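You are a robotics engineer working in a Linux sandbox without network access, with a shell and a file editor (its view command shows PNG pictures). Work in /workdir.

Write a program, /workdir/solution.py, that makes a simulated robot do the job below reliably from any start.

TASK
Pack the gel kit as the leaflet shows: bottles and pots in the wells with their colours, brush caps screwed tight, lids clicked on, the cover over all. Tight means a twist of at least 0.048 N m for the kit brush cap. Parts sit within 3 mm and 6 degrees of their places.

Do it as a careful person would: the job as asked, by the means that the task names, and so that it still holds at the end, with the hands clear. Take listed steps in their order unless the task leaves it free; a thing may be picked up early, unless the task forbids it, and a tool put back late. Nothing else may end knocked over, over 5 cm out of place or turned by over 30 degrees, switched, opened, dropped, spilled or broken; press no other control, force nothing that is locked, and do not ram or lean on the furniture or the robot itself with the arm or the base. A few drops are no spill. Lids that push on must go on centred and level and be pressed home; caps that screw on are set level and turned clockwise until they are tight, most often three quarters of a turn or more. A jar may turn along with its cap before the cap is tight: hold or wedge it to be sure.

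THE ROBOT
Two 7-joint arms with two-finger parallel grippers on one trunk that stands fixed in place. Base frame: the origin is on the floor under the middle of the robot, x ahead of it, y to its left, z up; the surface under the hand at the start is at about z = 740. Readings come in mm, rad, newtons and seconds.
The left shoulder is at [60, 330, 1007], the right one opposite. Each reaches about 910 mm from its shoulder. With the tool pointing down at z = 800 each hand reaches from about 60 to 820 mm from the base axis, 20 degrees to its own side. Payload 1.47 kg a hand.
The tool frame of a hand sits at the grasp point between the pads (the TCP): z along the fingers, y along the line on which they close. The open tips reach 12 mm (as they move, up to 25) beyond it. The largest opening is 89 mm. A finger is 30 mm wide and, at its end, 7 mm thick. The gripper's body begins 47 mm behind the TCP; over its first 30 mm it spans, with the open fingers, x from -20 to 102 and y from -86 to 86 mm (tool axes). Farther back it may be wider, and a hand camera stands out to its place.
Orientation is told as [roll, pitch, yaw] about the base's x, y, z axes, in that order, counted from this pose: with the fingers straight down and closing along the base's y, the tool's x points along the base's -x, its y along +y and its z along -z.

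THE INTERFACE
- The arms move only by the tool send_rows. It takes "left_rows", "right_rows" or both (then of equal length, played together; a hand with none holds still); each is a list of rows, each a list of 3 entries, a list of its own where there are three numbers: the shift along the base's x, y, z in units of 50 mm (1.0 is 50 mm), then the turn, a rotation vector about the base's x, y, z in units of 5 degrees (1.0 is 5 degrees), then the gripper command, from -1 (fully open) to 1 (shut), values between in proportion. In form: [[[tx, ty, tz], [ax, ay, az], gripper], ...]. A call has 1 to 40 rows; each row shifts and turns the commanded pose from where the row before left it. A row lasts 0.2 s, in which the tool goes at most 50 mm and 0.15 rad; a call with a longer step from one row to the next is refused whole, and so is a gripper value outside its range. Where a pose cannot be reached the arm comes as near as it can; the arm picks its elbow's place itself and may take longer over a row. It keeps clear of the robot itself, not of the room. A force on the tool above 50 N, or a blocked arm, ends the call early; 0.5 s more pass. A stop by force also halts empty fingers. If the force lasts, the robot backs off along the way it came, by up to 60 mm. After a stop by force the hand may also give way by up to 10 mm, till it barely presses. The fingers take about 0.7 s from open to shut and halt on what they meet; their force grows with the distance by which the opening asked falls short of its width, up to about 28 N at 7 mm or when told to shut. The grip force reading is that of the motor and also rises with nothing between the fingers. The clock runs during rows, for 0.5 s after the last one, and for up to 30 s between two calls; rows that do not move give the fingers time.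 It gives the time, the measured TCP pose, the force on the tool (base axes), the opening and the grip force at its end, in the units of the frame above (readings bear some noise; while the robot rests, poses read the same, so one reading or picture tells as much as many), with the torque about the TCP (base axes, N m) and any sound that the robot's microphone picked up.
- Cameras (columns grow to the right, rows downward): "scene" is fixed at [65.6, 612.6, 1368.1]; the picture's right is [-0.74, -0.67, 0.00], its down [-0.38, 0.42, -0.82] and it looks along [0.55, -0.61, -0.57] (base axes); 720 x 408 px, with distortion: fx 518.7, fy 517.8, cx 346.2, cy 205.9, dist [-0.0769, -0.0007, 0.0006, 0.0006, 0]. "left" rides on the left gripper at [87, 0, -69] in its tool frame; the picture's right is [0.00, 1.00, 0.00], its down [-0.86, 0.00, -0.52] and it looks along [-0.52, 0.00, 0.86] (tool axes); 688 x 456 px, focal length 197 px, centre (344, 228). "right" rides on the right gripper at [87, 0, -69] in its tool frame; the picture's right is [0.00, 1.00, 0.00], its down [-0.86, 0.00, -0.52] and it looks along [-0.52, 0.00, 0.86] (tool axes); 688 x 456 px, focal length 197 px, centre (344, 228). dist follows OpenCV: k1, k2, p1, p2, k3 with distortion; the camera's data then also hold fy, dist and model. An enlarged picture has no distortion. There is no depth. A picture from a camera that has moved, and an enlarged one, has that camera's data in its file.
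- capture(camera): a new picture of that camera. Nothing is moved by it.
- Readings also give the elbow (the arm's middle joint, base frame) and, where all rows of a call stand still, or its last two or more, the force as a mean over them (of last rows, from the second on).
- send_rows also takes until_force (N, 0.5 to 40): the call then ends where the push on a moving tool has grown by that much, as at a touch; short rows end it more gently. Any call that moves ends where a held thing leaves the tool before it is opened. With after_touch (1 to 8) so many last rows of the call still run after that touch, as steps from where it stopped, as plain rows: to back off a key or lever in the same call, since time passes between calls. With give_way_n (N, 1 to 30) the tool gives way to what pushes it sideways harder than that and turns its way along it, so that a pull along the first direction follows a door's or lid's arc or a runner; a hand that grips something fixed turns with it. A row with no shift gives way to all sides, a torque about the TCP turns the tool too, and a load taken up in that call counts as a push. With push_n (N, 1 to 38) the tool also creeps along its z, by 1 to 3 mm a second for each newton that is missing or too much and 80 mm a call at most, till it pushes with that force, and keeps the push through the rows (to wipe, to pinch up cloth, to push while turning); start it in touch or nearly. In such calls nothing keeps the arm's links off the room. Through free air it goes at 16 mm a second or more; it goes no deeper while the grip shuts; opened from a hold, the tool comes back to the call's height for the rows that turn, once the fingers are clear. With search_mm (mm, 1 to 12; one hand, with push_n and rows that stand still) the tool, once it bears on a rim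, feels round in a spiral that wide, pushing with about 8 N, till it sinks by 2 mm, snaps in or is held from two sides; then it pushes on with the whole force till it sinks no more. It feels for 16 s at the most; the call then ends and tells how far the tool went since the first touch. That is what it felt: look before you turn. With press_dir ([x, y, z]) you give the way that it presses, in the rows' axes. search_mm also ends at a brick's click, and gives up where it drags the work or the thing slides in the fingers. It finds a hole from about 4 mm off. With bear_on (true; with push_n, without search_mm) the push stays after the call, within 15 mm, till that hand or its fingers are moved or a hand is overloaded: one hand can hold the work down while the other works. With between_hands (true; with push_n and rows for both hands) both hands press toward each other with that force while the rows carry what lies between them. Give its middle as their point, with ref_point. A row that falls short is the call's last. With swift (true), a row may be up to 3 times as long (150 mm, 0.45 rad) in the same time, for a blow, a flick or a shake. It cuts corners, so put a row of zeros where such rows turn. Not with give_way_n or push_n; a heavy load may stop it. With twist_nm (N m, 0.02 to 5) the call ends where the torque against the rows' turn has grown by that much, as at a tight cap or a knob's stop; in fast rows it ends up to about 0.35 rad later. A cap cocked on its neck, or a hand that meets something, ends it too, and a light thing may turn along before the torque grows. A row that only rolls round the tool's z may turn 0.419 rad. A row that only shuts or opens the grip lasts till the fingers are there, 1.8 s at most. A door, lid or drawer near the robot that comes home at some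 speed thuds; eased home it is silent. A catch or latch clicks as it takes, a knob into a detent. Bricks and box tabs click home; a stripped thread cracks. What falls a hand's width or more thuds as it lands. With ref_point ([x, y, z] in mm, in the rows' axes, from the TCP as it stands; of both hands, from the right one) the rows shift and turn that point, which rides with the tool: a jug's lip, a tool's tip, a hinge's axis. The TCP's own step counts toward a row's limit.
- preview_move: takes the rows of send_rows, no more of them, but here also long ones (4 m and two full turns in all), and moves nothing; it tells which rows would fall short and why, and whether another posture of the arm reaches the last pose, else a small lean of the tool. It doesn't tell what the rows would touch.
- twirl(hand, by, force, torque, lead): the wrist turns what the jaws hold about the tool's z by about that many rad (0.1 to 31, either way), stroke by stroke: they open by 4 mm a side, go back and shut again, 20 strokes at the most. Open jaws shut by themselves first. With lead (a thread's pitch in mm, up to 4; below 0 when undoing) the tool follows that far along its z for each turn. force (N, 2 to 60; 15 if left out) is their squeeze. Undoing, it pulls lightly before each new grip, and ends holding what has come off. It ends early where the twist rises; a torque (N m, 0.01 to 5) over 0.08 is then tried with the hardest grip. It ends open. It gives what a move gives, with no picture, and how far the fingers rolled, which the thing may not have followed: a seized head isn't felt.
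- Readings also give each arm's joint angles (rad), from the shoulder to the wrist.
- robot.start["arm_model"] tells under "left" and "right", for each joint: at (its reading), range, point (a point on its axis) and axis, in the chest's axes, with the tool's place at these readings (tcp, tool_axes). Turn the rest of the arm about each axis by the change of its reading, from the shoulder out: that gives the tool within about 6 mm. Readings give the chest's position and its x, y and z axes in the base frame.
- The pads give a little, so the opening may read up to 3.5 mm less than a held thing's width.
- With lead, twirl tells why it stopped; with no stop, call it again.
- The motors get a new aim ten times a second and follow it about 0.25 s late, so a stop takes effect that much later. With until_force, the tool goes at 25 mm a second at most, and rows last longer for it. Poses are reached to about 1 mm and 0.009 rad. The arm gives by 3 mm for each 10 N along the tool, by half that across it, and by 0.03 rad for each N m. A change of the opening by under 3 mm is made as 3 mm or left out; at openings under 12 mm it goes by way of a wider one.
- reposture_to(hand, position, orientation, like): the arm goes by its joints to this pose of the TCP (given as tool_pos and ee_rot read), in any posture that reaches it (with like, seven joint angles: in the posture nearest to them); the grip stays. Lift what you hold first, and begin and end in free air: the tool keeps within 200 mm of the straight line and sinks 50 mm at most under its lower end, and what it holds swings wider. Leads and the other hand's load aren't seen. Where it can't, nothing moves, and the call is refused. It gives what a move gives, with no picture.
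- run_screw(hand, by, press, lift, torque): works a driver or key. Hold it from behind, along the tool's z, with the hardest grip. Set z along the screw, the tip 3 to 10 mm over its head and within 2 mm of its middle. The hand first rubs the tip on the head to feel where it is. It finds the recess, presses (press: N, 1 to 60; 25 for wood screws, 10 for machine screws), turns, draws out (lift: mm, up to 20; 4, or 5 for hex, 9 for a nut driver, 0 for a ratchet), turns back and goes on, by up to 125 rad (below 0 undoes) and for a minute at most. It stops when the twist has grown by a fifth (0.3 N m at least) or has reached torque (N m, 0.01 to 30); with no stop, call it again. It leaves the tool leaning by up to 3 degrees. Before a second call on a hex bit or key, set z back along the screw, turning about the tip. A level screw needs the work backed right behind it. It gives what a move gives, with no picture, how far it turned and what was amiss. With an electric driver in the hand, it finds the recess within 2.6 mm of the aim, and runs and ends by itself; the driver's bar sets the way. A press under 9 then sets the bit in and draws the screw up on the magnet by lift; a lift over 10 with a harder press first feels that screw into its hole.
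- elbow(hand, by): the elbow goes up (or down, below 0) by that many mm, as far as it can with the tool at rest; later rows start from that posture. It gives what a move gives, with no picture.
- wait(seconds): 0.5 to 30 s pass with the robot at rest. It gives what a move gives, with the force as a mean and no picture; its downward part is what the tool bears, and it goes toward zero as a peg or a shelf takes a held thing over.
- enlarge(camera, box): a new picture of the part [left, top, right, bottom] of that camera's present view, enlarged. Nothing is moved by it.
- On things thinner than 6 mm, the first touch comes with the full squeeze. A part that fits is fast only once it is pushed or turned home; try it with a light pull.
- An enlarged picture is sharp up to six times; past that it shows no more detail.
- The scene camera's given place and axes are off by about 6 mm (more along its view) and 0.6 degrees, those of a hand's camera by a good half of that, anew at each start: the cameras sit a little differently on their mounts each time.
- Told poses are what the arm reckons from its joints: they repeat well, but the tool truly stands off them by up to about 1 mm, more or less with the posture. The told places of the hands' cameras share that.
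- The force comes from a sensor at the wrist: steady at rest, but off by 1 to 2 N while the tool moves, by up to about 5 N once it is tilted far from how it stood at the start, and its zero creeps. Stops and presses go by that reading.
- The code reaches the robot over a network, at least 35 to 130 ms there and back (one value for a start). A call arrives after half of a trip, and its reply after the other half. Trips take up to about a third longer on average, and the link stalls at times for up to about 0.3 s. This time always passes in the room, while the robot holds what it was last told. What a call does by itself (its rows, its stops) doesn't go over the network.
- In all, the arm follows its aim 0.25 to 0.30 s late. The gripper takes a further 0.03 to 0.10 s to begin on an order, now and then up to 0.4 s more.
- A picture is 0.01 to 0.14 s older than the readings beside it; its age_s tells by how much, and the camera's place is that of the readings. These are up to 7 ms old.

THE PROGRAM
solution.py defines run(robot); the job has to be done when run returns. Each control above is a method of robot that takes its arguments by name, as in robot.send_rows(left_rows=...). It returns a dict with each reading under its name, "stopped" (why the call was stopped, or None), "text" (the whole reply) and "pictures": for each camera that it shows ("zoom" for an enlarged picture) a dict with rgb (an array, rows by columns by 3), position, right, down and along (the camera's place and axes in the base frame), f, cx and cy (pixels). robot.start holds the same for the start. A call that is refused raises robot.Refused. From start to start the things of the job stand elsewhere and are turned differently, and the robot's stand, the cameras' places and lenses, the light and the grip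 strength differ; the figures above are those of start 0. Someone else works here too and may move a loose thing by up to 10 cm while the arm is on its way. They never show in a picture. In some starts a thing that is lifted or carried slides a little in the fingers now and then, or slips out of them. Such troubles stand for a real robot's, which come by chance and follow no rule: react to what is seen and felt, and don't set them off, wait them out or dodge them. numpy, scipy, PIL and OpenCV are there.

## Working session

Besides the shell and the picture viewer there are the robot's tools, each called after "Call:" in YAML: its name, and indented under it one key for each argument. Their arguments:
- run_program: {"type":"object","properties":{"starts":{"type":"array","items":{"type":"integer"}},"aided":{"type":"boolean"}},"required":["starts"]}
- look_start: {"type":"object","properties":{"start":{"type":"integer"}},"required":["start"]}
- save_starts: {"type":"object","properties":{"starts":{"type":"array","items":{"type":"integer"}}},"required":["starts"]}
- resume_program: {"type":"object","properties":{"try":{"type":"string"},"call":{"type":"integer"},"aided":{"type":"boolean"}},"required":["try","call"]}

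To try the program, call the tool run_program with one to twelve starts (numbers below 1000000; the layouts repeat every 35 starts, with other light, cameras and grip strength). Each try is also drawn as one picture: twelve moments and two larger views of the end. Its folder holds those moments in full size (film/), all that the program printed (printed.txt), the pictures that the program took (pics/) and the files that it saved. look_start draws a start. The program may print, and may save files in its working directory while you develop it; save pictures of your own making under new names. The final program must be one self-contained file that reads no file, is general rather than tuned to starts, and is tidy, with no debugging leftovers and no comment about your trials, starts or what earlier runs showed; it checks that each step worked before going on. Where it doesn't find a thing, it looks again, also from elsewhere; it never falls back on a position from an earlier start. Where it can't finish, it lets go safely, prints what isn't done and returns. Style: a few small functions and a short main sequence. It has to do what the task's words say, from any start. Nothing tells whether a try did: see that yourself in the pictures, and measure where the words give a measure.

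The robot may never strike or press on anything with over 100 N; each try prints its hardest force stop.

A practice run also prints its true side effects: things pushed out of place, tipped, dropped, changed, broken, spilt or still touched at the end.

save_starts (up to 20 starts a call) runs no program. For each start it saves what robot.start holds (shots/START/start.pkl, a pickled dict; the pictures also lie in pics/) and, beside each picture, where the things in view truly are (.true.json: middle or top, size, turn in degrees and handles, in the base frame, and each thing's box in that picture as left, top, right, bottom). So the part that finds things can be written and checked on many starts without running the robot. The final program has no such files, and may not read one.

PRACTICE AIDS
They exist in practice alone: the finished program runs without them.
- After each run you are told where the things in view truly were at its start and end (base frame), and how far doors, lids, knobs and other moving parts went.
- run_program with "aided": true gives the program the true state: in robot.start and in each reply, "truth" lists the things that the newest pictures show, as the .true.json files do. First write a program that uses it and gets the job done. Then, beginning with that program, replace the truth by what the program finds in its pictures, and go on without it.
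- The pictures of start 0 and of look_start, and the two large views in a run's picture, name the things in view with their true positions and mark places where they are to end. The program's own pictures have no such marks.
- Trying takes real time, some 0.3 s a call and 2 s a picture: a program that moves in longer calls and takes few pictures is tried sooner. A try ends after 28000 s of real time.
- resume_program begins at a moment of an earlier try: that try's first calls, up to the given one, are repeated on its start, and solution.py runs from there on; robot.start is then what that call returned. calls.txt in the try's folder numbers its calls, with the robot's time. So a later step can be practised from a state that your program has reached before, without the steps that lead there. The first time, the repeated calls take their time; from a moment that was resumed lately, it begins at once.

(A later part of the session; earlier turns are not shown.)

```bash
cd /workdir; cat src/g_plan.py src/h_job.py
```

```text
# ---------------------------------------------------------------- planning

PITCHES = (-35, -30, -20, -10, 0, 10, 20, 30, 40, 50, 55, 60)
PAD_SPOTS = grid(np.arange(-14, 15, 2), [0], np.arange(-14, 22))


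@dataclass(eq=False)
class Plan:
    """A way to move a part: the grasp in the part's frame, the part's pose in the shut hand, and where it goes."""
    cost: float
    hand: Hand = None
    part: Thing = None
    grip: Grip = None
    grasp: np.ndarray = None
    hold: np.ndarray = None
    opening: float = 0.0
    seat: Seat = None


def hover(kind):
    """How far above its place a part is approached from."""
    return 100 if kind is COVER else 55


def pad_cover(grip, where, tool):
    """For each spot of the pads that could lie on the grip's middle, the share of the grip that the pads then cover."""
    zone = grid(*[np.linspace(-1, 1, 9) if half else [0] for half in grip.half])
    weights = 1 - (zone ** 2).sum(1) / 5
    x, _, z = ((zone * grip.half) @ where[:3, :3].T @ tool[:3, :3]).T
    covered = (abs(x + PAD_SPOTS[:, :1]) < 14.5) & (abs(PAD_SPOTS[:, 2:] - z - 18) < 17.5)
    return covered @ weights / weights.sum() - 0.003 * abs(PAD_SPOTS[:, 0]) - 0.002 * abs(PAD_SPOTS[:, 2] - 10)


def keeps_off(bench, part, grip, where, tool):
    """For each spot of the pads, whether the fingertips then stay clear of what the part stands on."""
    middle = apply(where, grip.middle)
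    floor = max(bench.floor(middle), part.kind.foot(where) + grip.ledge)
    return middle[2] + (PAD_SPOTS * [-1, 0, 1]) @ tool[2, :3] - 15 * abs(tool[2, 0]) > floor + grip.margin


def proposals(bench, part, goals):
    """Plans that the arms can reach, for goals (seat, pose, cost); whether there is room is not yet asked."""
    back = inv(part.pose)
    for grip, pitch in product(part.kind.grips, PITCHES):
        axis, middle = part.pose[:3, :3] @ grip.axis, apply(part.pose, grip.middle)
        if abs(axis[2]) > 0.15:
            continue
        aligned = tool_pose(middle, pitch, heading(axis) - 90)
        merit = pad_cover(grip, part.pose, aligned) * keeps_off(bench, part, grip, part.pose, aligned)
        for seat, goal, extra in goals:
            placed = goal @ back @ aligned
            merits = merit * keeps_off(bench, part, grip, goal, placed)
            if placed[2, 2] > -0.3 or merits.max() < 0.15:
                continue
            spot = pose(PAD_SPOTS[merits.argmax()] * [-1, 0, 1] - [0, 0, fingertip(grip.width)])
            for hand in bench.hands:
                cost = extra + grip.cost + 3 * (1 - merits.max()) + hand.strain(raised(placed @ spot, hover(part.kind)))
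                for skew in grip.skews if cost < np.inf else ():
                    grasp = tool_pose(middle, pitch, heading(axis) - 90 + skew) @ spot
                    total = cost + abs(skew) / 4 + hand.strain(raised(grasp, hover(part.kind)))
                    if total < np.inf:
                        yield Plan(total, hand, part, grip, back @ grasp, inv(aligned @ spot) @ part.pose,
                                   min(grip.width + 12 + 1.1 * abs(skew), WIDE_OPEN), seat), goal


def released(grip):
    return min(grip.width + 9, WIDE_OPEN)


def best_plan(bench, part, goals, ignore=None):
    """The cheapest plan that has room at both ends; its cost is infinite if there is none."""
    obstacles, best, known = bench.obstacles(part, ignore), Plan(np.inf), {}

    def crowding(tool, opening):
        key = tool.round(1).tobytes(), opening
        if key not in known:
            room = hand_clearance(obstacles, tool, opening)
            known[key] = max(8 - room, 0) / 3 if room > MARGIN else np.inf
        return known[key]

    for plan, goal in sorted(proposals(bench, part, goals), key=lambda proposal: proposal[0].cost):
        if plan.cost >= best.cost:
            break
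        plan.cost += crowding(part.pose @ plan.grasp, plan.opening)
        if plan.cost < best.cost:
            plan.cost += crowding(goal @ inv(plan.hold), released(plan.grip))
            best = plan if plan.cost < best.cost else best
    return best


def seat_goals(bench, seat):
    return [(seat, bench.tray.pose @ seat.pose @ twin, 0) for twin in seat.kind.twins]


def free_spots(bench, part, count=6):
    """Clear places on the table, among the other things and near the robot, where the part can be set down."""
    others = np.array([thing.middle[:2] for thing in bench.things(bench.leaflet)], "f4")
    hull, obstacles = cv2.convexHull(others), bench.obstacles(part)[:, :2]
    room = norm(part.kind.skin[:, :2], axis=1).max() + 40
    spots = [spot for spot in grid(np.arange(250, 750, 25), np.arange(-450, 451, 25))
             if cv2.pointPolygonTest(hull, tuple(spot), False) > 0 and norm(obstacles - spot, axis=1).min() > room]
    chosen = []
    for spot in sorted(spots, key=lambda spot: norm((spot - [450, 0]) * [1, 0.4])):
        if all(norm(spot - other) > 90 for other in chosen):
            chosen.append(spot)
    return chosen[:count]


def rests(bench, part):
    """Ways to set the part down on free spots, as seats, each with the rank of its stance."""
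    stances = [(stance, span) for stance, span in part.kind.stances if part.kind.foot(stance) < 1]
    for spot, (rank, (stance, span)) in product(free_spots(bench, part), enumerate(stances)):
        middle = apply(stance, part.kind.pieces[0].middle) * [1, 1, 0]
        for yaw in range(0, 360 if span else 1, 30):
            place = pose((*spot, TABLE), yaw=yaw) @ pose(-middle) @ stance
            yield rank, Seat("", part.kind, part.colour, inv(bench.tray.pose) @ place, 0)


def direct_plan(bench, part, seat, ignore=None):
    if part.kind is BOTTLE and not part.label_known:
        return Plan(np.inf)
    return best_plan(bench, part, seat_goals(bench, seat), ignore)


def detours(bench, part, seat):
    """Goals on free spots, each with the cost of going on from there to the seat."""
    goals = []
    for rank, rest in rests(bench, part):
        there = replace(part, pose=bench.tray.pose @ rest.pose)
        onward = min(direct_plan(bench, there, seat, part).cost + 2, 30 + 10 * rank)
        goals += [(rest, goal, onward) for _, goal, _ in seat_goals(bench, rest)]
    return sorted(goals, key=lambda goal: goal[2])


def plan_for(bench, parts, seat):
    """The best plan that takes one of the parts to the seat or, failing that, to a spot from where it can go there."""
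    plans = [direct_plan(bench, part, seat) for part in parts]
    if parts and min(plan.cost for plan in plans) > 14:
        goals = detours(bench, parts[0], seat)
        plans += [best_plan(bench, part, goals) for part in parts]
    plan = min(plans, key=lambda plan: plan.cost, default=Plan(np.inf))
    if plan.cost == np.inf:
        raise Setback("no part for it is in sight and in reach")
    return plan


# ---------------------------------------------------------------- handling

TIGHT = 0.065
THREAD_PITCH = 2.5
NUDGES = [radius * pose(yaw=yaw)[:3, 0] for radius, step in ((0, 360), (0.9, 60), (1.8, 45), (3.2, 45))
          for yaw in range(0, 360, step)]


def pick(bench, plan):
    hand, part, lift = plan.hand, plan.part, hover(plan.part.kind)
    travel(bench, hand, raised(part.pose @ plan.grasp, lift), lift)
    hand.grip(plan.opening)
    confirm(bench, hand.view(part.middle, part.kind.size + 22), part)
    grasp = part.pose @ plan.grasp
    if hand_clearance(bench.obstacles(part), grasp, plan.opening) < 1:
        raise Setback("there is no room for the fingers")
    hand.go(raised(grasp, lift))
    if hand.lower(lift, step=4):
        hand.awkward.append(grasp)
        raise Setback("the fingers met something")
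    hand.grip(plan.grip.width - 8)
    if not -plan.grip.give < hand.gap - plan.grip.width < 2:
        raise Setback("the fingers did not close on the part")
    hand.load, hand.hold = part, plan.hold
    hand.go(raised(hand.pose, lift))


def check_hold(bench, hand, view):
    """Measures how the part sits in the fingers; where the picture doesn't fit the known hold, it has slid."""
    kind, axes, expected = hand.load.kind, hand.pose[:3, :3], hand.pose @ hand.hold
    share, place = adjust([view], kind, expected, (1.5, 1, 0.5, 0.3, 0.5, 0.3), 2, axes=axes)
    if share < 0.6:
        guesses = [moved(expected, axes @ [x, 0, z], turn * axes[:, 1]) for x, z, turn in product((0, -4, 4), (0, 4), (0, -8, 8))]
        slid = max((adjust([view], kind, guess, (3, 1, 2, 0.3, 3, 0.3), 2.5, axes=axes) for guess in guesses), key=first)
        share, place = slid if slid[0] > share + 0.2 else (share, place)
    if share > 0.25:
        hand.hold = inv(hand.pose) @ place


def check_tray(bench, view, solids):
    """Follows small moves of the tray. Gives its pose as this picture has it, height included."""
    share, place = adjust([view], TRAY, bench.tray.pose, (3, 3, 0.7, 0.1, 0.1, 0.7), 4, solids)
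    if share < 0.4:
        raise Setback("the tray is not where it was seen")
    bench.move_tray(pose((*place[:2, 3], TABLE), yaw=heading(place[:, 0])))
    return place


def best_twin(bench, hand, seat, grip):
    """The seat's pose, in the tray's frame, that is easiest to reach with the part as it is held."""
    obstacles = bench.obstacles(hand.load)

    def cost(twin):
        tool = bench.tray.pose @ seat.pose @ twin @ inv(hand.hold)
        strain = hand.strain(raised(tool, hover(seat.kind)))
        room = hand_clearance(obstacles, tool, released(grip)) if strain < np.inf else 0
        return strain + max(8 - room, 0) / 3 if room > 0.5 else np.inf

    least, twin = min(((cost(twin), twin) for twin in seat.kind.twins), key=first)
    if least == np.inf:
        raise Setback("the part can't be put there as it is held")
    return seat.pose @ twin


def line_up(bench, hand, seat, goal):
    """Brings the held part close above its seat, by pictures that show both. Gives the part's height above the seat."""
    for _ in range(4):
        view = hand.view((hand.pose @ hand.hold)[:3, 3] if seat.kind is not COVER else hand.pose[:3, 3], 55)
        check_hold(bench, hand, view)
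        hand.load.pose = hand.pose @ hand.hold
        tray = check_tray(bench, view, solids_of(bench.things(bench.tray))) if seat.depth else bench.tray.pose
        aim = raised(tray @ goal @ inv(hand.hold), seat.depth + 5)
        by, turn = difference(hand.load.pose, aim @ hand.hold)
        hand.go(aim)
        if norm(by[:2]) < 0.6 and norm(turn) < 1 and abs(by[2]) < 3 or not seat.depth:
            break
    return seat.depth + 5


def insert(hand, seat, height):
    """Lowers the part until it bears; where it stops on the rim, tries again a little to the side."""
    top = hand.pose
    for nudge in NUDGES:
        if nudge.any():
            hand.go(raised(hand.pose, top[2, 3] - hand.pose[2, 3]), shifted(top, nudge))
        if hand.lower(height + 6, step=1.5) and top[2, 3] - hand.pose[2, 3] > height - seat.play:
            return
    raise Setback("the part does not go in")


def put(bench, hand, seat, grip):
    part, lift = hand.load, hover(hand.load.kind)
    goal = best_twin(bench, hand, seat, grip)
    travel(bench, hand, raised(bench.tray.pose @ goal @ inv(hand.hold), seat.depth + 18), seat.depth + 18)
    insert(hand, seat, line_up(bench, hand, seat, goal))
    hand.grip(released(grip))
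    part.pose = bench.tray.pose @ goal
    hand.go(raised(hand.pose, lift))
    confirm(bench, hand.view(part.middle, part.kind.size + 22), part, 3)
    part.seat, bench.screwed[seat] = seat if seat.depth else None, 0


def best_arc(bench, cap, opening):
    """The hand and the clockwise stroke, as tool poses, that turn the cap best."""
    top, obstacles = apply(cap.pose, (0, 0, 41)), bench.obstacles(cap)
    best = np.inf, None, None
    for hand, pitch, half in product(bench.hands, range(0, 31, 5), (90, 60, 40, 25)):
        arc = [tool_pose(top, pitch, hand.bearing(top) + 180 + twist) for twist in spaced(-half, half, 5)[::-1]]
        cost = max(hand.strain(raised(tool, 25)) for tool in arc) + pitch / 5 + 90 / half
        if cost < best[0] and all(hand_clearance(obstacles, tool, opening) > MARGIN for tool in arc[::4]):
            best = cost, hand, arc
    if best[0] == np.inf:
        raise Setback("no hand can turn the cap")
    return best[1:]


def is_tight(hand, rest):
    """Twists on in small steps and tells whether the cap withstands a tight cap's torque with the hand at rest."""
    for _ in range(6):
        twisted = moved(hand.pose, (0, 0, 0), (0, 0, -3))
        hand.follow([hand.pose, twisted, twisted, twisted])
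        if hand.torque[2] - rest > TIGHT:
            return True
    return False


def reach_for(bench, hand, part, tool, opening):
    """Takes the hand to that pose by the part, from above and after a last look at the part."""
    travel(bench, hand, raised(tool, 35), 35)
    hand.grip(opening)
    before = part.middle
    confirm(bench, hand.view(part.middle, 40), part, 3)
    hand.go(raised(shifted(tool, part.middle - before), 35))
    if hand.lower(35, step=4):
        raise Setback("the fingers met something")


def screw(bench, cap):
    """Turns the cap clockwise, stroke by stroke, until the wrist feels that it is tight. A cocked cap is set on anew."""
    opening = 29
    hand, arc = best_arc(bench, cap, opening)
    reach_for(bench, hand, cap, arc[0], opening)
    start, stroke = hand.pose, [raised(tool, -THREAD_PITCH * 5 * step / 360) for step, tool in enumerate(arc)]
    for _ in range(1200 // (5 * len(arc))):
        hand.grip(9)
        if not 13 < hand.gap < 19:
            raise Setback("the cap is not between the fingers")
        rest = hand.torque[2]
        tight = not hand.follow(stroke, twist_nm=TIGHT) and is_tight(hand, rest)
        angle = bench.screwed[cap.seat] + hand.angles(start)[2] - hand.angles(hand.pose)[2]
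        if tight and angle < 150:
            hand.go(start, raised(start, 6))
            hand.lower(7)
        else:
            bench.screwed[cap.seat] = angle
        hand.grip(opening)
        if tight and angle >= 150:
            return hand.go(raised(hand.pose, 40))
        hand.go(start)
    raise Setback("the cap does not get tight")


def press(bench, lid):
    """Presses on the middle of the lid with the fingertips, giving way sideways, until it snaps home."""
    top, opening = apply(lid.pose, (0, 0, 11)), 14

    def options():
        for hand, pitch, twist in product(bench.hands, range(0, 31, 5), range(-90, 91, 30)):
            tips = tool_pose(top, pitch, hand.bearing(top) + 180 + twist)
            yield hand, raised(tips @ pose((15 * (pitch > 0), 0, -fingertip(opening))), 10), pitch / 3

    hand, tool = easiest(bench, options(), opening)
    reach_for(bench, hand, lid, tool, opening)
    hand.heard, rest = "", hand.force
    if not hand.lower(16):
        raise Setback("there is no lid on the pot")
    for _ in range(30):
        x, y, push = hand.force - rest
        if "snap" in hand.heard or push > 44:
            break
        hand.follow([hand.pose, shifted(hand.pose, (0.25 * x, 0.25 * y, -2))])
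    hand.go(raised(tool, 40))
    if "snap" not in hand.heard:
        raise Setback("the lid does not click")


# ---------------------------------------------------------------- the job

def deliver(bench, seat):
    """Takes the handiest fitting part to the seat, setting it down on the way if it needs another grasp."""
    for _ in range(5):
        if any(part.seat is seat for part in bench.parts):
            return next(part for part in bench.parts if part.seat is seat)
        parts = [part for part in bench.parts if (part.kind, part.colour, part.seat) == (seat.kind, seat.colour, None)]
        for part in parts:
            if part.kind is BOTTLE and part.pose[2, 2] > 0.9 and not part.label_known:
                find_label(bench, part)
        plan = plan_for(bench, parts, seat)
        pick(bench, plan)
        try:
            put(bench, plan.hand, plan.seat, plan.grip)
        except Setback:
            let_go(bench, plan)
            raise
    raise Setback("the part needs too many grasps")


def let_go(bench, plan):
    """Sets a part that is still held back down on the table."""
    for _, rest in list(rests(bench, plan.part)) if plan.hand.load else ():
        try:
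            return put(bench, plan.hand, rest, plan.grip)
        except Setback:
            if not plan.hand.load:
                return


def clear_hands(bench):
    for hand in bench.hands:
        if hand.load:
            hand.lower(hand.pose[2, 3] - TABLE, step=4)
        if hand.gap < WIDE_OPEN - 10:
            hand.grip(hand.gap + 8)
        park(bench, hand)


def get_ready(bench):
    for hand in bench.hands:
        hand.unwind()
        park(bench, hand)
    for hand in bench.hands:
        find_tray(bench, hand)
        calibrate(bench, hand)
    survey(bench)


def pack(bench, seat):
    """Fills the seat and fastens its part. After a setback it looks over the table anew and tries again."""
    for attempt in range(6):
        try:
            if attempt:
                clear_hands(bench)
                survey(bench, seat)
            part = deliver(bench, seat)
            if seat.kind in (CAP, LID):
                (screw if seat.kind is CAP else press)(bench, part)
            return bench.done.append(seat)
        except Setback as setback:
            print(f"{seat.name}: {setback}")
    raise Setback("too many setbacks")


def run(robot):
    bench = Bench(robot)
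    try:
        get_ready(bench)
        for seat in SEATS:
            pack(bench, seat)
    except (Setback, robot.Refused) as reason:
        print(f"Gave up: {reason}")
    clear_hands(bench)
    missing = [seat.name for seat in SEATS if seat not in bench.done]
    print("Not done: " + ", ".join(missing) if missing else "The kit is packed.")
```

```bash
cd /workdir; cat dev/hook.py dev/build.sh dev/tr.py dev/ins.py dev/lg.sh dev/sb.sh dev/ed.py dev/pl.py; cat tmp/x2.py; ls runs | tail -30; nproc; free -g
```

```text
# ================================================================ development logging (not in the final program)
import pickle as _pickle, time as _time, traceback as _tb
_KN={globals()[n]:n.lower() for n in 'BOTTLE CAP POT LID BLOCK BOARD COVER RACK REST LEAFLET TRAY'.split()}
class _D: log=None; n=0; truth=None; views={}; events=[]; quiet=0; clock=0; bench=None; peak=0
def _f(v,n=1): return '('+' '.join('%.*f'%(n,x) for x in np.ravel(v))+')'
def _L(*a): print(*a,file=_D.log,flush=True)
def _P(T):
    tilt=np.degrees(np.arccos(np.clip(T[2,2],-1,1)))
    return _f(T[:3,3])+' y%.1f t%.1f'%(heading(T[:,2]) if 45<tilt<135 else heading(T[:,0]),tilt)
def _N(t): return t.colour+' '+_KN[t.kind]
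def _T(t):
    if not _D.truth: return ''
    mid=apply(t.pose,(t.kind.skin.min(0)+t.kind.skin.max(0))/2)
    k=min(_D.truth,key=lambda k:norm(mid-k['centre'])); e=mid-k['centre']
    return ' | truth %s err %s yaw %s tilt %s'%(k['name'],_f(e),k['yaw'],k['tilt']) if norm(e)<25 else ' | no truth near'
_KNOWN=('tool_pos','ee_rot','_force','mean force','_torque','finger_gap','joint angles','_elbow','chest ','clock','joints allow','truth','picture')
class _Robot:
    def __init__(s,r): s.r=r; s.start=r.start; s.Refused=r.Refused
    def __getattr__(s,name):
        def call(**k):
            _D.n+=1
            try: r=getattr(s.r,name)(**k)
            except s.r.Refused as e: _L('  #%d %s REFUSED %s'%(_D.n,name,e)); raise
            _D.clock=r.get('clock',_D.clock)
            if name in('enlarge','capture'): _D.truth=r.get('truth'); return r
            ex=[l.split('; the commanded pose now')[0].replace('the force on the tool changed by as much as was asked','touch')[:200] for l in r['text'].split('\n') if l and not any(x in l.split(':')[0] for x in _KNOWN)]
            side='left' if 'left_rows' in k or k.get('hand')=='left' else 'right'
            if name=='preview_move':
                if 'fall short' in r['text']: _L('  #%d preview'%_D.n,side,r['text'][:300])
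                return r
            _L('  #%d t%.0f %s %s%s'%(_D.n,_D.clock,side[0],name if name!='send_rows' else len(k[side+'_rows']),''.join(' '+x[0] for x in k if x in('until_force','twist_nm'))),_f(r[side+'_tool_pos']),_f(np.degrees(r[side+'_ee_rot'])),'F',_f(r[side+'_force']),'T',_f(r[side+'_torque'],3),'gap',r[side+'_finger_gap'],'q',_f(np.degrees(r[side+'_joint angles'][4:]),0),*ex)
            return r
        return call
def _wrap(name,before=None,after=None,quiet=False):
    f=globals()[name]
    def g(*a,**k):
        if before and not _D.quiet: _L(name,before(*a,**k))
        _D.quiet+=quiet; t=_time.time()
        try: r=f(*a,**k)
        except Setback as e:
            _L('!! %s: %s'%(name,e)); raise
        finally: _D.quiet-=quiet
        if after and not _D.quiet: _L(name,after(r,*a,**k),*(['%.1fs'%(_time.time()-t)] if quiet else []))
        return r
    globals()[name]=g
_view=Hand.view
def _v(self,target,half):
    v=_view(self,target,half); v.id=_D.n
    _D.views[v.id]=dict(side=self.side,mount=self.mount_error,white=self.white,tool=self.pose,gap=self.gap,truth=_D.truth,things=[(_KN[t.kind],t.colour,t.pose,t.seat and t.seat.name) for t in _D.bench.things()],load=self.load and _KN[self.load.kind],hold=self.hold)
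    _L('  #%d view'%v.id,self.side[0],_f(self.pose[:3,3],2),_f(self.angles(self.pose)),'bend %.2f slack %.0f'%(self.bend(self.pose),self.slack(self.pose))); return v
Hand.view=_v
_bi=Bench.__init__
def _b(self,robot): _bi(self,robot); _D.bench=self
Bench.__init__=_b
def _ev(tag,views,kind,guess,result,score):
    _D.events.append(dict(tag=tag,views=[v.id for v in views],kind=_KN[kind],guess=guess,pose=result,score=score))
    return '%s %.2f moved %s %s'%(_KN[kind],score,_f(difference(guess,result)[0],2),_f(difference(guess,result)[1]))
_wrap('adjust',after=lambda r,views,kind,guess,spread,*a,**k:('~' if spread[4]>=3 else '')+_ev('adjust',views,kind,guess,r[1],r[0]))
_wrap('refind',after=lambda r,views,thing,*a:_ev('settle',views,thing.kind,thing.pose,r[1],r[0]),quiet=True)
_wrap('spot_tray',after=lambda r,v:'%.2f %s'%(r[0],_P(r[1])))
_wrap('calibrate',after=lambda r,b,h:'%s %s %s white %s tray %s'%(h.side,_f(h.mount_error[:3,3]),_f(difference(np.eye(4),h.mount_error)[1],2),_f(h.white,2),_P(b.tray.pose)))
_wrap('find_leaflet',after=lambda r,b,v:_P(b.leaflet.pose),quiet=True)
def _swept(r,b): _D.swept=[v.id for v in r]; return ''
_wrap('sweep',after=_swept)
_sg=sightings
def sightings(*a):
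    _D.quiet+=1
    try: return list(_sg(*a))
    finally: _D.quiet-=1
def _ident(r,b,found,least):
    _D.events.append(dict(tag='identify',views=_D.swept,done=[s.name for s in b.done],things=[(_KN[t.kind],t.colour,t.pose,t.seat and t.seat.name) for t in b.things()]))
    _D.truth=[t for i in _D.swept for t in _D.views[i]['truth'] or []]; m={id(t):x for x,t in found}
    return str(r)+''.join('\n    %.2f %s %s%s%s'%(m[id(t)],_N(t),_P(t.pose),_T(t),' SEATED' if t.seat else '') for t in b.parts if t.seat not in b.done)
_wrap('identify',after=_ident,quiet=True)
_wrap('confirm',after=lambda r,b,v,t,*a:_N(t)+' '+_P(t.pose)+_T(t))
_wrap('label_signs',after=lambda r,v,b:_f(r,2))
_wrap('find_label',after=lambda r,b,t:_N(t)+' '+_P(t.pose)+_T(t))
def _plan(p,b,parts,seat):
    part=p.part
    g=part.pose@p.grasp
    return '%s %.1f %s grasp %s %s open %.0f hold %s -> %s'%(_N(part),p.cost,p.hand.side,_f(g[:3,3]),_f(p.hand.angles(g),0),p.opening,_f(p.hold[:3,3]),p.seat.name or 'spot '+_P(b.tray.pose@p.seat.pose))
_wrap('plan_for',after=_plan,quiet=True)
def _hold(r,b,h,v):
    h.load.pose=h.pose@h.hold; return _f(h.hold[:3,3],2)+' at '+_P(h.load.pose)+_T(h.load)
_wrap('check_hold',after=_hold)
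_wrap('check_tray',after=lambda r,*a:_P(r))
_wrap('deliver',before=lambda b,s:'==== '+s.name+' t%.0f call %d'%(_D.clock,_D.n))
for _n in 'pick put insert screw press survey let_go'.split(): _wrap(_n,before=lambda *a,**k:'')
_wrap('travel'); _wrap('look')
_run=run
def run(robot):
    _D.log=open('log.txt','w'); t=_time.time(); c=_time.process_time()
    try: globals().get('_main',_run)(_Robot(robot))
    except Exception: _L(_tb.format_exc()); print(_tb.format_exc()[-700:])
    finally: _pickle.dump(dict(views=_D.views,events=_D.events),open('trace.pkl','wb'))
    print('clock %.0f wall %.0f cpu %.0f calls %d'%(_D.clock,_time.time()-t,_time.process_time()-c,_D.n))
#!/bin/bash
# build.sh [final | extra.py]
cd /workdir
if [ "$1" = final ]; then cat src/*.py > solution.py; else cat src/*.py dev/hook.py $1 > solution.py; fi
python -m py_compile solution.py && wc -l solution.py
exec(open('/workdir/dev/load.py').read())
sys.path.insert(0,'/workdir/dev')
from mont import mont
NK={v:k for k,v in KN.items()}
class Run:
    def __init__(s,name):
        s.d=sorted(glob.glob('/workdir/runs/'+name))[-1]; t=pickle.load(open(s.d+'/trace.pkl','rb')); s.meta,s.events=t['views'],t['events']
        s.files=dict(zip(sorted(s.meta),sorted(glob.glob(s.d+'/pics/*_zoom.png'),key=lambda f:int(os.path.basename(f).split('_')[0]))[-len(s.meta):]))
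    def view(s,i):
        m=s.meta[i]; p=json.load(open(s.files[i][:-3]+'json')); p['rgb']=cv2.imread(s.files[i])[:,:,::-1]
        v=View(p,m['mount'],m['white'],[(m['tool'],x) for x in fingers(round(m['gap']))]); v.rgb=p['rgb']; v.id=i; return v
    def things(s,i): return [Thing(NK[k],c,T,seat) for k,c,T,seat in s.meta[i]['things']]
def draw(im,v,kind,T,col=(0,255,0),solids=()):
    P,_=outline(v,kind,T); W=apply(T,P); seen=v.shows(W,solids)
    for p,s in zip(v.pixels(W),seen): cv2.circle(im,tuple(np.rint(p*16).astype(int).clip(-99999,99999)),20 if s else 10,col if s else (0,0,255),-1,cv2.LINE_AA,4)
def canvas(v,gain=1.5):
    im=np.clip(v.rgb[:,:,::-1]*gain,0,255).astype('u1').copy(); cv2.putText(im,str(v.id),(5,25),0,0.8,(0,255,255),2); return im
if sys.argv[0].endswith('tr.py'):
    r=Run(sys.argv[1]); ims=[]
    for i in map(int,sys.argv[4:]):
        v=r.view(i); im=canvas(v); last={}
        for e in r.events:
            if i in e['views']:
                if e['tag']=='identify':
                    for k,c,T,_ in e['things']: draw(im,v,NK[k],T)
                elif e['views'][-1]==i and (e['kind'] not in last or e['tag']=='settle' or e['score']>last[e['kind']]['score']+.1): last[e['kind']]=e
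        for e in last.values(): draw(im,v,NK[e['kind']],e['pose'])
        ims.append(im)
    mont(ims,'/workdir/tmp/a.png',int(sys.argv[2]),float(sys.argv[3]))
# insertion statistics: descent of every try (first few), per seat
import re,sys,glob,collections
for d in sorted(sum((glob.glob('/workdir/runs/'+a) for a in sys.argv[1:]),[])):
    out=[]; z0=None; cur=None
    for l in open(d+'/log.txt'):
        if l.startswith('plan_for'): name=l.split()[2]; spot='-> spot' in l
        m=re.match(r'  #\d+ t\d+ \w (\d+)( u)? \((\S+) (\S+) (\S+)\) \((\S+) (\S+) (\S+)\)',l)
        if l.startswith('insert'): cur=[]; z0=z; out.append((name[:3]+('*' if spot else '')+'p%.0f'%p,cur))
        elif m:
            z=float(m[5]); p=float(m[7])
            if cur is not None and m[2]: cur.append(z0-z)
        elif not l.startswith('  #'): cur=None
    print(d.split('/')[-1],' '.join('%s:%s'%(n,'%.1f'%c[0] if len(c)==1 else '[%d %.1f..%.1f]'%(len(c),c[0],c[-1])) for n,c in out if c))
#!/bin/bash
# lg.sh RUN pattern nlines [occurrence]
f=$(ls -d /workdir/runs/$1)/log.txt; n=$(grep -n "$2" $f | sed -n ${4:-1}p | cut -d: -f1)
tail -n +$n $f | grep -v "^adjust \|^    \|^refind" | head -$3 | sed 's/ T ([^)]*)//; s/stopped in row//; s/ (left hand)//; s/ (right hand)//; s/| truth [a-z ]* err/| err/' | cut -c1-${W:-165}
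#!/bin/bash
# sb.sh RUN k nbefore : lines before the k-th setback
f=/workdir/runs/$1/log.txt; n=$(awk '/^!!/{if(!p)print NR; p=1; next}{p=0}' $f | sed -n ${2}p)
head -$n $f | grep -v "^adjust ~\|^adjust tray\|^    \|^sweep\|^find_leaflet" | tail -${3:-14} | sed 's/ T ([^)]*)//; s/ q ([^)]*)//; s/stopped in row//; s/ (left hand)//; s/ (right hand)//; s/| truth [a-z ]* err/| err/' | cut -c1-${W:-170}
def sub(f,a,b,n=1):
    import glob
    p=glob.glob(f'/workdir/src/{f}*.py')[0] if len(f)==1 else '/workdir/'+f
    s=open(p).read(); assert s.count(a)>=1,(f,a); assert n!=1 or s.count(a)==1,('many',f,a); open(p,'w').write(s.replace(a,b))
def func(f,name,new):
    import glob,re
    p=glob.glob(f'/workdir/src/{f}*.py')[0]; s=open(p).read()
    m=re.search(r'^( *)def %s\('%name,s,re.M); assert m,name; ind=m.group(1)
    e=re.search(r'\n\n+(?= {0,%d}\S)'%len(ind),s[m.start():]); end=m.start()+e.start() if e else len(s.rstrip('\n'))
    t=s[:m.start()]+new.strip('\n')+s[end:] if new.strip() else s[:m.start()].rstrip('\n')+s[end:]
    open(p,'w').write(t)
# offline planner on the first survey of logged runs: pl.py RUN... (V=1 verbose, ONLY=name part)
exec(open('/workdir/dev/tr.py').read())
class R:
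    def __init__(s): s.start=pickle.load(open('/workdir/shots/0/start.pkl','rb'))
def build(name,k=0):
    r=Run(name); e=[e for e in r.events if e['tag']=='identify'][k]; b=Bench(R())
    th=[Thing(NK[k_],c,T,next((s for s in SEATS if s.name==sn),None),k_=='bottle' and T[2,2]>.9) for k_,c,T,sn in e['things']]
    b.tray.pose,b.leaflet.pose=th[0].pose,th[1].pose; b.parts=th[2:]; return b
def simulate(b,seats,verbose=False):
    notes=[]
    for seat in seats:
        for leg in range(5):
            t=time.time(); parts=[p for p in b.parts if (p.kind,p.colour,p.seat)==(seat.kind,seat.colour,None)]
            try:
                p=plan_for(b,parts,seat)
                h=p.hand; g=p.part.pose@p.grasp; h.pose=h.home; h.gap=p.opening; h.load=None
                n1=len(route(b,h,raised(g,hover(p.part.kind)))); h.pose=raised(g,hover(p.part.kind)); h.load=p.part; h.hold=p.hold; h.gap=p.grip.width
                goal=b.tray.pose@best_twin(b,h,p.seat,p.grip); pl=goal@inv(p.hold); n2=len(route(b,h,raised(pl,p.seat.depth+18))); h.load=None
            except Setback as e:
                for h in b.hands: h.load=None
                notes.append('FAIL %s: %s %s'%(seat.name,e,[x.pose[:2,3].round() for x in parts])); break
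            tw=lambda T: (h.angles(T)[1],h.angles(T)[2]-h.bearing(T[:3,3])-180)
            line='%s %.0f %s p%.0f tw%.0f -> p%.0f tw%.0f o%.0f %s %.0fs'%(seat.name,p.cost,h.side[0],*tw(g),*tw(pl),p.opening,'' if p.seat.depth else 'SPOT t%.0f'%np.degrees(np.arccos(goal[2,2].clip(-1,1))),time.time()-t)
            if verbose or not p.seat.depth or p.cost>13: notes.append(line+(' hold %s'%p.hold[:3,3].round() if verbose else ''))
            p.part.pose=goal; p.part.label_known=goal[2,2]>.9
            if p.seat.depth:
                p.part.seat=seat
                if seat.kind is CAP:
                    try: hh,arc=best_arc(b,p.part,29); (len(arc)<17 or hh.angles(arc[0])[1]>1) and notes.append('arc %d p%.0f'%(5*len(arc)-5,hh.angles(arc[0])[1]))
                    except Setback as e: notes.append('FAIL screw '+seat.name)
                break
        else: notes.append('FAIL too many '+seat.name)
    return notes
if sys.argv[0].endswith('pl.py'):
    for name in sys.argv[1:]:
        b=build(name); print(name,b.tray.pose[:2,3].round(),*simulate(b,[s for s in SEATS if os.environ.get('ONLY','') in s.name],'V' in os.environ),sep='\n    ',flush=True)
def _main(robot):
    bench=Bench(robot); get_ready(bench)
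    for seat in TOOL_SEATS+COVER_SEATS: pack(bench,seat)
    clear_hands(bench)
010_start20
010_start23
010_start28
010_start3
010_start33
010_start4
010_start6
010_start7
010_start9
011_start3
012_start0
012_start10
013_start0
013_start10
013_start17
014_start0
015_start0
015_start8
016_start0
016_start1
016_start10
016_start11
016_start2
016_start3
016_start4
016_start5
016_start6
016_start7
016_start8
016_start9
2
               total        used        free      shared  buff/cache   available
Mem:               3           0           3           0           0           3
Swap:              0           0           0
```

View /workdir/start0/pics/000_scene.png

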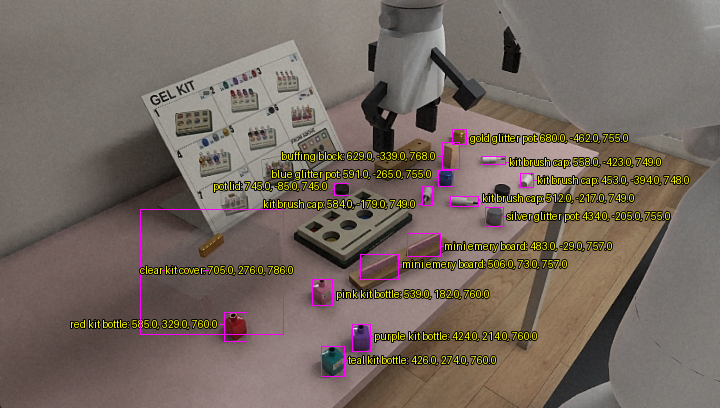

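```bash
cd /workdir; python dev/ins.py '016_*'; cat tmp/h3.py tmp/h4.py; cat dev/load.py; cat runs/016_start11/printed.txt | tail -5
```

```text
016_start0 
016_start1 
016_start10 botp0:19.0 botp-0:20.1 botp-10:19.0 bot*p-0:5.7 botp-0:19.3 capp70:29.9 capp70:36.9 capp-35:35.5 capp70:35.7 potp5:17.2 potp0:20.2 potp-0:19.1 lidp-0:10.2 lidp2:9.6 lidp-11:[6 6.4..10.0] boap-0:18.8 boap-0:[23 13.7..10.6]
016_start11 botp1:[2 14.4..14.7] botp-0:18.2 botp-0:18.9 botp0:19.9 capp-30:35.7 capp70:33.3 cap*p0:5.2 capp-40:34.6 cap*p0:4.7 capp72:32.1 cap*p-30:3.8 capp71:32.2 potp0:20.5 potp0:20.0 potp1:18.5 lidp0:7.7 lidp0:10.7 lidp-0:10.6 boap-0:[15 5.7..19.7] boap0:[3 13.5..21.1] blop8:[19 10.9..22.7] covp0:18.1
016_start2 
016_start3 botp-0:19.8 botp10:19.1 bot*p20:3.8 botp20:19.0 botp40:17.2 capp70:31.4 capp-34:[23 17.1..17.1] capp56:9.7 capp66:[17 5.8..36.1] capp-40:35.6 capp-40:35.8 potp10:18.9 potp0:19.6 potp0:20.1 lidp0:[4 6.9..8.2] lidp10:10.1 lidp20:7.8 boap0:18.9 boap2:[23 1.6..1.6] boap0:[23 9.2..1.8] blop0:[4 6.4..19.5] covp10:19.1
016_start4 botp-0:19.6 botp-0:[12 6.2..16.2] bot*p55:4.2 botp-0:19.3 botp0:20.6 capp70:35.3 capp70:34.8 capp-39:34.6 cap*p30:3.9 capp70:36.0 potp1:19.5 pot*p-38:5.3 pot*p-35:[5 0.0..0.1] potp0:[12 12.1..19.6] potp1:19.0 lidp0:10.9 lidp0:[23 5.7..6.3] lidp0:4.4 lidp0:[23 4.4..4.0] lidp0:4.4 lidp0:[23 5.8..5.8] lidp0:3.6 lidp1:[23 5.7..5.6] lidp0:3.5 lidp0:[23 4.7..4.4] lidp0:4.2 lidp0:[23 5.8..5.5] lidp0:3.9
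016_start5 botp0:18.2 botp1:18.1 botp10:18.3 botp-1:17.2 capp70:35.6 cap*p0:5.0 capp-35:35.2 capp-35:35.6 cap*p34:11.3 capp70:35.2 potp11:18.7 potp0:19.5 potp0:19.9 lidp-0:8.1 lidp-0:[2 7.1..7.8] lidp0:12.0 boap-0:18.2 boap0:18.4 blop1:[23 12.0..12.6] blop-8:[23 6.2..3.1] blop8:[23 2.7..2.8]
016_start6 botp0:18.3 botp0:18.3 botp20:18.1 botp0:20.1 capp70:36.5 capp68:37.7 cap*p20:6.1 capp70:36.2 cap*p50:4.7 capp70:36.7 potp-3:[4 7.8..21.7] potp0:18.9 potp0:19.7 lidp-0:10.9 lidp-10:[4 6.9..7.8] lidp0:[23 5.9..6.0] lidp0:4.6 lid*p-30:4.6 lidp-10:[23 5.5..5.6] lidp-10:5.8 lidp-10:[23 5.1..4.9] lidp-10:3.4 lidp-10:[23 4.3..4.5] lidp-10:4.5 lidp-10:[23 6.5..6.3] lidp-10:4.5
016_start7 
016_start8 botp30:17.2 botp20:20.4 botp19:18.7 bot*p20:4.7 botp20:18.6 capp70:36.4 cap*p0:5.8 capp70:36.7 cap*p30:5.2 capp70:35.4 cap*p40:5.1 capp70:28.7 cap*p40:3.1 capp70:36.6 potp20:19.9 potp10:19.0
016_start9 bot*p-0:5.0 botp0:19.3 botp-0:[3 12.3..20.2] botp20:19.8 botp19:19.2 capp-35:34.3 capp-40:29.4
exec(open('/workdir/tmp/h1.py').read())
import collections
if not os.path.exists('tmp/hold.pkl'):
    data=[]
    for d in sorted(glob.glob('/workdir/runs/01[356]_*')):
        if not os.path.exists(d+'/trace.pkl'): continue
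        r=Run(d.split('/')[-1])
        for hold,ids in carries(r):
            for n,i in enumerate(ids[:2]):
                m=r.meta[i]; T=m['tool']@hold; t=truth_of(m,T); kind=NK[m['load']]
                if m['load']!='lid' and (not t or abs(t['tilt']-np.degrees(np.arccos(abs(T[2,1 if m['load']=='board' else 2]))))>5): continue
                e=m['tool'][:3,:3].T@(t['centre']-mid(kind,T)) if t else np.full(3,np.nan)
                th=min((x for x in m['things'] if x[0]==m['load'] and not x[3]),key=lambda x:0 if kind not in(BOTTLE,POT) else [y for y in m['things'] if y[0]==m['load'] and not y[3]].index(x))
                col=t['name'].split()[0] if kind in(BOTTLE,POT) else th[1]
                data.append((d.split('/')[-1],i,n,m['load'],col,hold,e))
    pickle.dump(data,open('tmp/hold.pkl','wb'))
data=pickle.load(open('tmp/hold.pkl','rb')); runs={}
def getrun(n):
    if n not in runs: runs[n]=Run(n)
    return runs[n]
exec(open('tmp/h4.py').read())
res=collections.defaultdict(list)
for name,i,n,kn,col,hold,e in data:
    if os.environ.get('K') and kn not in os.environ['K']: continue
    r=getrun(name); v=r.view(i); m=r.meta[i]; kind=NK[kn]
    share,T=estimate(v,Thing(kind,col),m['tool'],hold,m['gap'])
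    d=m['tool'][:3,:3].T@(mid(kind,T)-mid(kind,m['tool']@hold)); slid=np.hypot(e[0],e[2])>2.5
    err=d-(e if slid else 0); res[kn,slid].append([*err,share])
    if np.hypot(err[0],err[2])>(2.5 if slid else 2): print(name,i,kn,'truth',e.round(1),'est',d.round(1),'share %.2f'%share)
for k in sorted(res): a=np.array(res[k]); print(k,len(a),'median',np.median(a,0).round(2),'mad',(1.48*np.median(abs(a-np.median(a,0)),0)).round(2),'min share %.2f'%a[:,3].min())
def estimate(view,thing,tool,hold,gap):
    kind,axes=thing.kind,tool[:3,:3]
    squash=np.diag([1,(gap+0.3)/24 if kind is BLOCK else 1,1,1]); expected=tool@squash@hold
    slid=search([view],thing,[expected],7,0.7,plane=axes.T[::2])[1]
    fits=[adjust([view],kind,g,(3,1,3,0.3,0.5,0.3),1.2,axes=axes) for g in (expected,slid)]
    share,place=max(fits,key=lambda f:f[0]-0.02*norm(f[1]-expected))
    return share,tool@inv(squash)@inv(tool)@place
import glob,pickle,time,sys,json,os
for f in sorted(glob.glob('/workdir/src/*.py')): exec(compile(open(f).read(),f,'exec'))
np.set_printoptions(linewidth=200,suppress=True,precision=2)
KN={globals()[n]:n.lower() for n in 'BOTTLE CAP POT LID BLOCK BOARD COVER RACK REST LEAFLET TRAY'.split()}
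cap on the teal bottle: the cap does not get tight
cap on the teal bottle: the cap does not get tight
cap on the teal bottle: the cap is not between the fingers
The kit is packed.
clock 2424 wall 4200 cpu 842 calls 1335
```

```bash
cd /workdir; dev/lg.sh 016_start11 "==== cap on the red" 75
```

```text
deliver ==== cap on the red bottle t309 call 205
plan_for white cap 9.8 left grasp (407.2 -163.8 768.4) (0 60 169) open 29 hold (-4.5 -0.0 31.9) -> cap on the red bottle 1.1s
pick 
  #207 t315 l 16 (407.0 -163.4 823.4) (0.3 60.1 169.7) F (-0.1 -0.3 0.0) gap 34.8 q (-97 44 141)
  #208 t316 l 1 (406.7 -163.1 823.1) (0.2 60.1 169.6) F (0.1 -0.3 0.1) gap 28.9 q (-97 44 141)
  #209 view l (406.81 -163.63 823.48) (0.3 59.9 169.7) bend 0.74 slack 237
confirm white cap (429.9 -169.7 748.6) y168.8 t90.0 | err (-1.6 -0.9 -0.3) yaw -101.0 tilt 90
  #210 t317 l 1 (405.2 -164.7 823.0) (0.3 60.0 169.2) F (0.1 -0.5 0.2) gap 28.9 q (-98 44 141)
  #211 t320 l 14 u (406.1 -164.2 767.7) (0.2 60.1 169.2) F (0.2 -0.6 0.3) gap 28.9 q (-105 50 147)
  #212 t321 l 1 (405.2 -164.5 768.3) (0.3 60.1 169.2) F (0.4 -0.2 0.3) gap 17.3 q (-105 50 147)
  #213 t322 l 2 (405.5 -164.4 822.3) (-0.6 60.0 168.3) F (-0.1 -0.4 0.0) gap 17.3 q (-101 49 139)
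put 
  #215 t327 l 21 (631.0 183.9 861.5) (0.1 -29.8 -134.5) F (-0.4 0.2 -0.4) gap 17.3 q (19 85 47)
  #216 view l (630.28 183.41 861.73) (0.0 -29.9 225.5) bend 1.00 slack 55
check_hold (-5.22 0.37 31.65) at (616.3 168.7 836.9) y-134.5 t0.1 | err (-1.6 -2.3 1.4) yaw 16.0 tilt 1
check_tray (579.2 98.2 740.6) y0.6 t0.1
  #217 t328 l 1 (633.8 186.3 848.3) (0.0 -29.9 -134.4) F (0.4 0.3 -0.1) gap 17.3 q (19 84 46)
  #218 view l (633.15 185.48 848.46) (-0.2 -30.0 225.6) bend 0.99 slack 53
check_hold (-5.17 0.38 31.60) at (619.2 170.8 823.7) y-134.4 t0.1 | err (-1.7 -2.2 1.2) yaw 16.0 tilt 1
check_tray (579.5 98.1 740.8) y0.6 t0.1
  #219 t329 l 1 (633.5 186.2 847.9) (-0.1 -29.9 -134.4) F (-0.1 0.2 -0.2) gap 17.3 q (19 84 46)
insert 
  #220 t335 l 28 u (632.8 185.5 812.2) (-0.1 -30.0 -134.4) F (-0.1 -0.1 0.4) gap 17.3 q (19 80 45)  26: touch
  #221 t336 l 1 (632.7 185.5 812.2) (-0.1 -30.0 -134.4) F (-0.3 -0.1 -0.1) gap 26.5 q (19 80 45)
  #222 t337 l 2 (632.6 185.8 867.0) (-0.2 -29.9 -134.3) F (-0.3 0.0 -0.4) gap 26.5 q (19 86 47)
  #223 view l (632.17 184.86 867.57) (-0.2 -30.0 225.7) bend 1.00 slack 51
confirm white cap (617.6 169.2 786.5) y-141.3 t0.0 | err (-2.3 -2.8 0.0) yaw 16.0 tilt 0
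screw 
  #225 t339 l 7 (618.8 170.6 862.1) (0.0 0.0 -135.7) F (-0.3 0.1 0.1) gap 26.5 q (1 55 60)
  #226 t340 l 1 (618.7 170.6 862.0) (-0.1 0.0 -135.9) F (-0.3 0.0 0.0) gap 29.2 q (1 55 59)
  #227 view l (618.33 170.38 862.11) (-0.1 -0.1 224.1) bend 0.82 slack 133
confirm white cap (618.5 170.6 786.5) y-149.0 t0.0 | err (-1.4 -1.4 0.0) yaw 16.0 tilt 0
  #228 t341 l 1 (618.7 170.6 862.0) (-0.1 0.0 -135.9) F (-0.3 0.1 0.0) gap 29.2 q (1 55 59)
  #229 t344 l 9 u (618.9 170.5 827.4) (-0.1 0.0 -135.9) F (0.1 0.3 0.0) gap 29.2 q (1 50 59)
  #230 t345 l 1 (619.0 170.5 827.5) (0.0 0.0 -135.9) F (0.1 0.3 0.2) gap 16.7 q (1 50 59)
  #231 t351 l 24 t (618.5 171.2 827.7) (0.0 -0.2 104.1) F (0.4 2.9 -0.5) gap 16.7 q (-13 51 -51)
  #232 t352 l 1 (618.2 170.6 827.8) (0.0 0.1 103.9) F (0.0 0.1 0.1) gap 28.9 q (-13 51 -52)
  #233 t356 l 18 (618.4 170.8 827.7) (0.2 -0.1 -135.9) F (-0.4 0.0 0.2) gap 28.9 q (1 50 59)
  #234 t357 l 1 (618.3 170.8 827.6) (0.1 -0.1 -136.0) F (-0.3 0.2 -0.1) gap 16.7 q (1 50 59)
  #235 t363 l 24 t (619.1 171.4 826.9) (0.1 0.1 104.2) F (0.4 1.4 -0.1) gap 16.7 q (-13 51 -52)
  #236 t364 l 1 (618.9 170.1 827.0) (0.1 0.0 104.2) F (0.0 0.0 0.0) gap 28.9 q (-13 51 -52)
  #237 t368 l 18 (618.7 170.9 827.7) (0.1 0.0 -136.0) F (-0.1 0.1 -0.2) gap 28.9 q (2 50 59)
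  #238 t369 l 1 (618.8 170.9 827.8) (0.1 0.0 -136.0) F (0.0 0.1 -0.1) gap 16.7 q (2 50 59)
  #239 t375 l 24 t (618.8 170.8 827.7) (-0.5 -0.2 104.2) F (0.8 0.3 -0.2) gap 16.7 q (-13 50 -52)
  #240 t376 l 1 (619.0 170.9 827.6) (0.1 -0.2 104.2) F (-0.3 0.4 0.2) gap 28.9 q (-13 51 -52)
  #241 t380 l 18 (619.4 170.6 827.2) (-0.5 0.0 -135.9) F (-0.5 0.3 0.0) gap 28.9 q (2 51 59)
  #242 t381 l 1 (619.4 170.5 827.4) (-0.5 0.0 -136.0) F (-0.5 0.3 0.1) gap 16.7 q (2 51 59)
  #243 t387 l 24 t (618.4 170.7 826.9) (-0.7 0.3 104.0) F (1.1 1.1 -0.1) gap 16.7 q (-14 50 -51)
  #244 t388 l 1 (618.4 170.7 827.8) (-0.7 0.3 104.0) F (-0.2 0.2 0.0) gap 28.9 q (-14 50 -51)
  #245 t392 l 18 (618.0 170.8 827.5) (0.3 -0.1 -136.1) F (-0.1 0.2 0.2) gap 28.9 q (1 50 59)
  #246 t393 l 1 (619.2 171.0 827.9) (0.3 -0.2 -136.2) F (-0.1 -0.1 0.2) gap 16.7 q (1 50 59)
  #247 t397 l 24 t (618.8 170.7 827.8) (-0.2 0.1 171.3) F (0.3 0.7 0.1) gap 16.7 q (-5 50 11)  11: the torque grew by the amount asked; the commanded pose is now the
  #248 t398 l 3 (618.9 170.9 827.7) (-0.2 0.1 168.7) F (0.2 0.8 -0.1) gap 16.7 q (-6 50 8)
  #249 t399 l 1 (618.9 170.9 827.7) (-0.2 0.1 168.7) F (-0.2 0.4 -0.1) gap 28.9 q (-6 50 8)
  #250 t400 l 2 (618.7 170.5 868.0) (-0.2 0.2 168.7) F (-0.1 0.4 0.1) gap 28.9 q (-5 55 8)
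deliver ==== cap on the pink bottle t400 call 250
plan_for white cap 13.5 right grasp (587.2 -87.2 772.0) (-0 -20 227) open 51 hold (-13.9 0.0 29.9) -> cap on the pink bottle 0.5s
pick 
  #251 t405 l 18 (300.3 450.5 1020.2) (0.2 19.9 179.8) F (-0.3 0.0 0.4) gap 28.9 q (-6 65 -22)
  #253 t410 r 21 (587.7 -86.4 826.3) (0.2 -20.3 -132.9) F (-0.5 -0.5 0.6) gap 88.8 q (59 101 -49)
  #254 t411 r 1 (587.7 -86.4 826.1) (0.2 -20.3 -132.8) F (-0.3 -0.2 0.3) gap 50.8 q (59 101 -49)
  #255 view r (588.48 -86.66 826.69) (0.1 -20.4 227.2) bend 0.99 slack 54
confirm white cap (576.8 -109.1 748.6) y67.2 t90.0 | err (-0.6 -1.9 -0.3) yaw 158.0 tilt 90
  #256 t412 r 1 (586.1 -88.0 826.4) (-0.1 -19.6 -132.8) F (0.0 -0.1 0.1) gap 50.8 q (61 101 -50)
  #257 t415 r 14 u (586.6 -88.1 772.0) (-0.1 -19.6 -132.8) F (0.0 -0.3 0.8) gap 50.8 q (63 96 -50)
  #258 t416 r 1 (586.6 -88.2 771.9) (0.0 -19.6 -132.8) F (-0.3 -0.3 0.6) gap 17.3 q (63 96 -50)
  #259 t418 r 2 (586.2 -88.4 827.4) (0.0 -19.6 -132.8) F (-0.1 0.0 0.4) gap 17.3 q (60 101 -50)
put 
  #261 t422 r 19 (597.3 115.8 857.6) (0.0 70.0 -164.4) F (-0.3 0.0 0.3) gap 16.7 q (131 14 -31)
  #262 view r (598.68 115.96 858.37) (-0.1 69.8 195.6) bend 0.44 slack 189
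check_hold (-14.28 -0.00 29.94) at (621.0 122.3 834.7) y15.7 t0.1 | err (1.9 -0.7 3.2) yaw -178.0 tilt 2
check_tray (580.2 99.9 740.0) y0.1 t0.0
  #263 t423 r 1 (596.7 118.4 845.8) (-0.1 69.9 -164.9) F (-0.2 0.2 0.2) gap 16.7 q (130 12 -30)
  #264 view r (598.01 118.42 846.65) (-0.1 69.8 195.1) bend 0.45 slack 185
check_hold (-14.20 0.01 30.03) at (620.5 124.5 823.0) y15.2 t0.1 | err (2.4 -0.4 3.5) yaw -179.0 tilt 2
```

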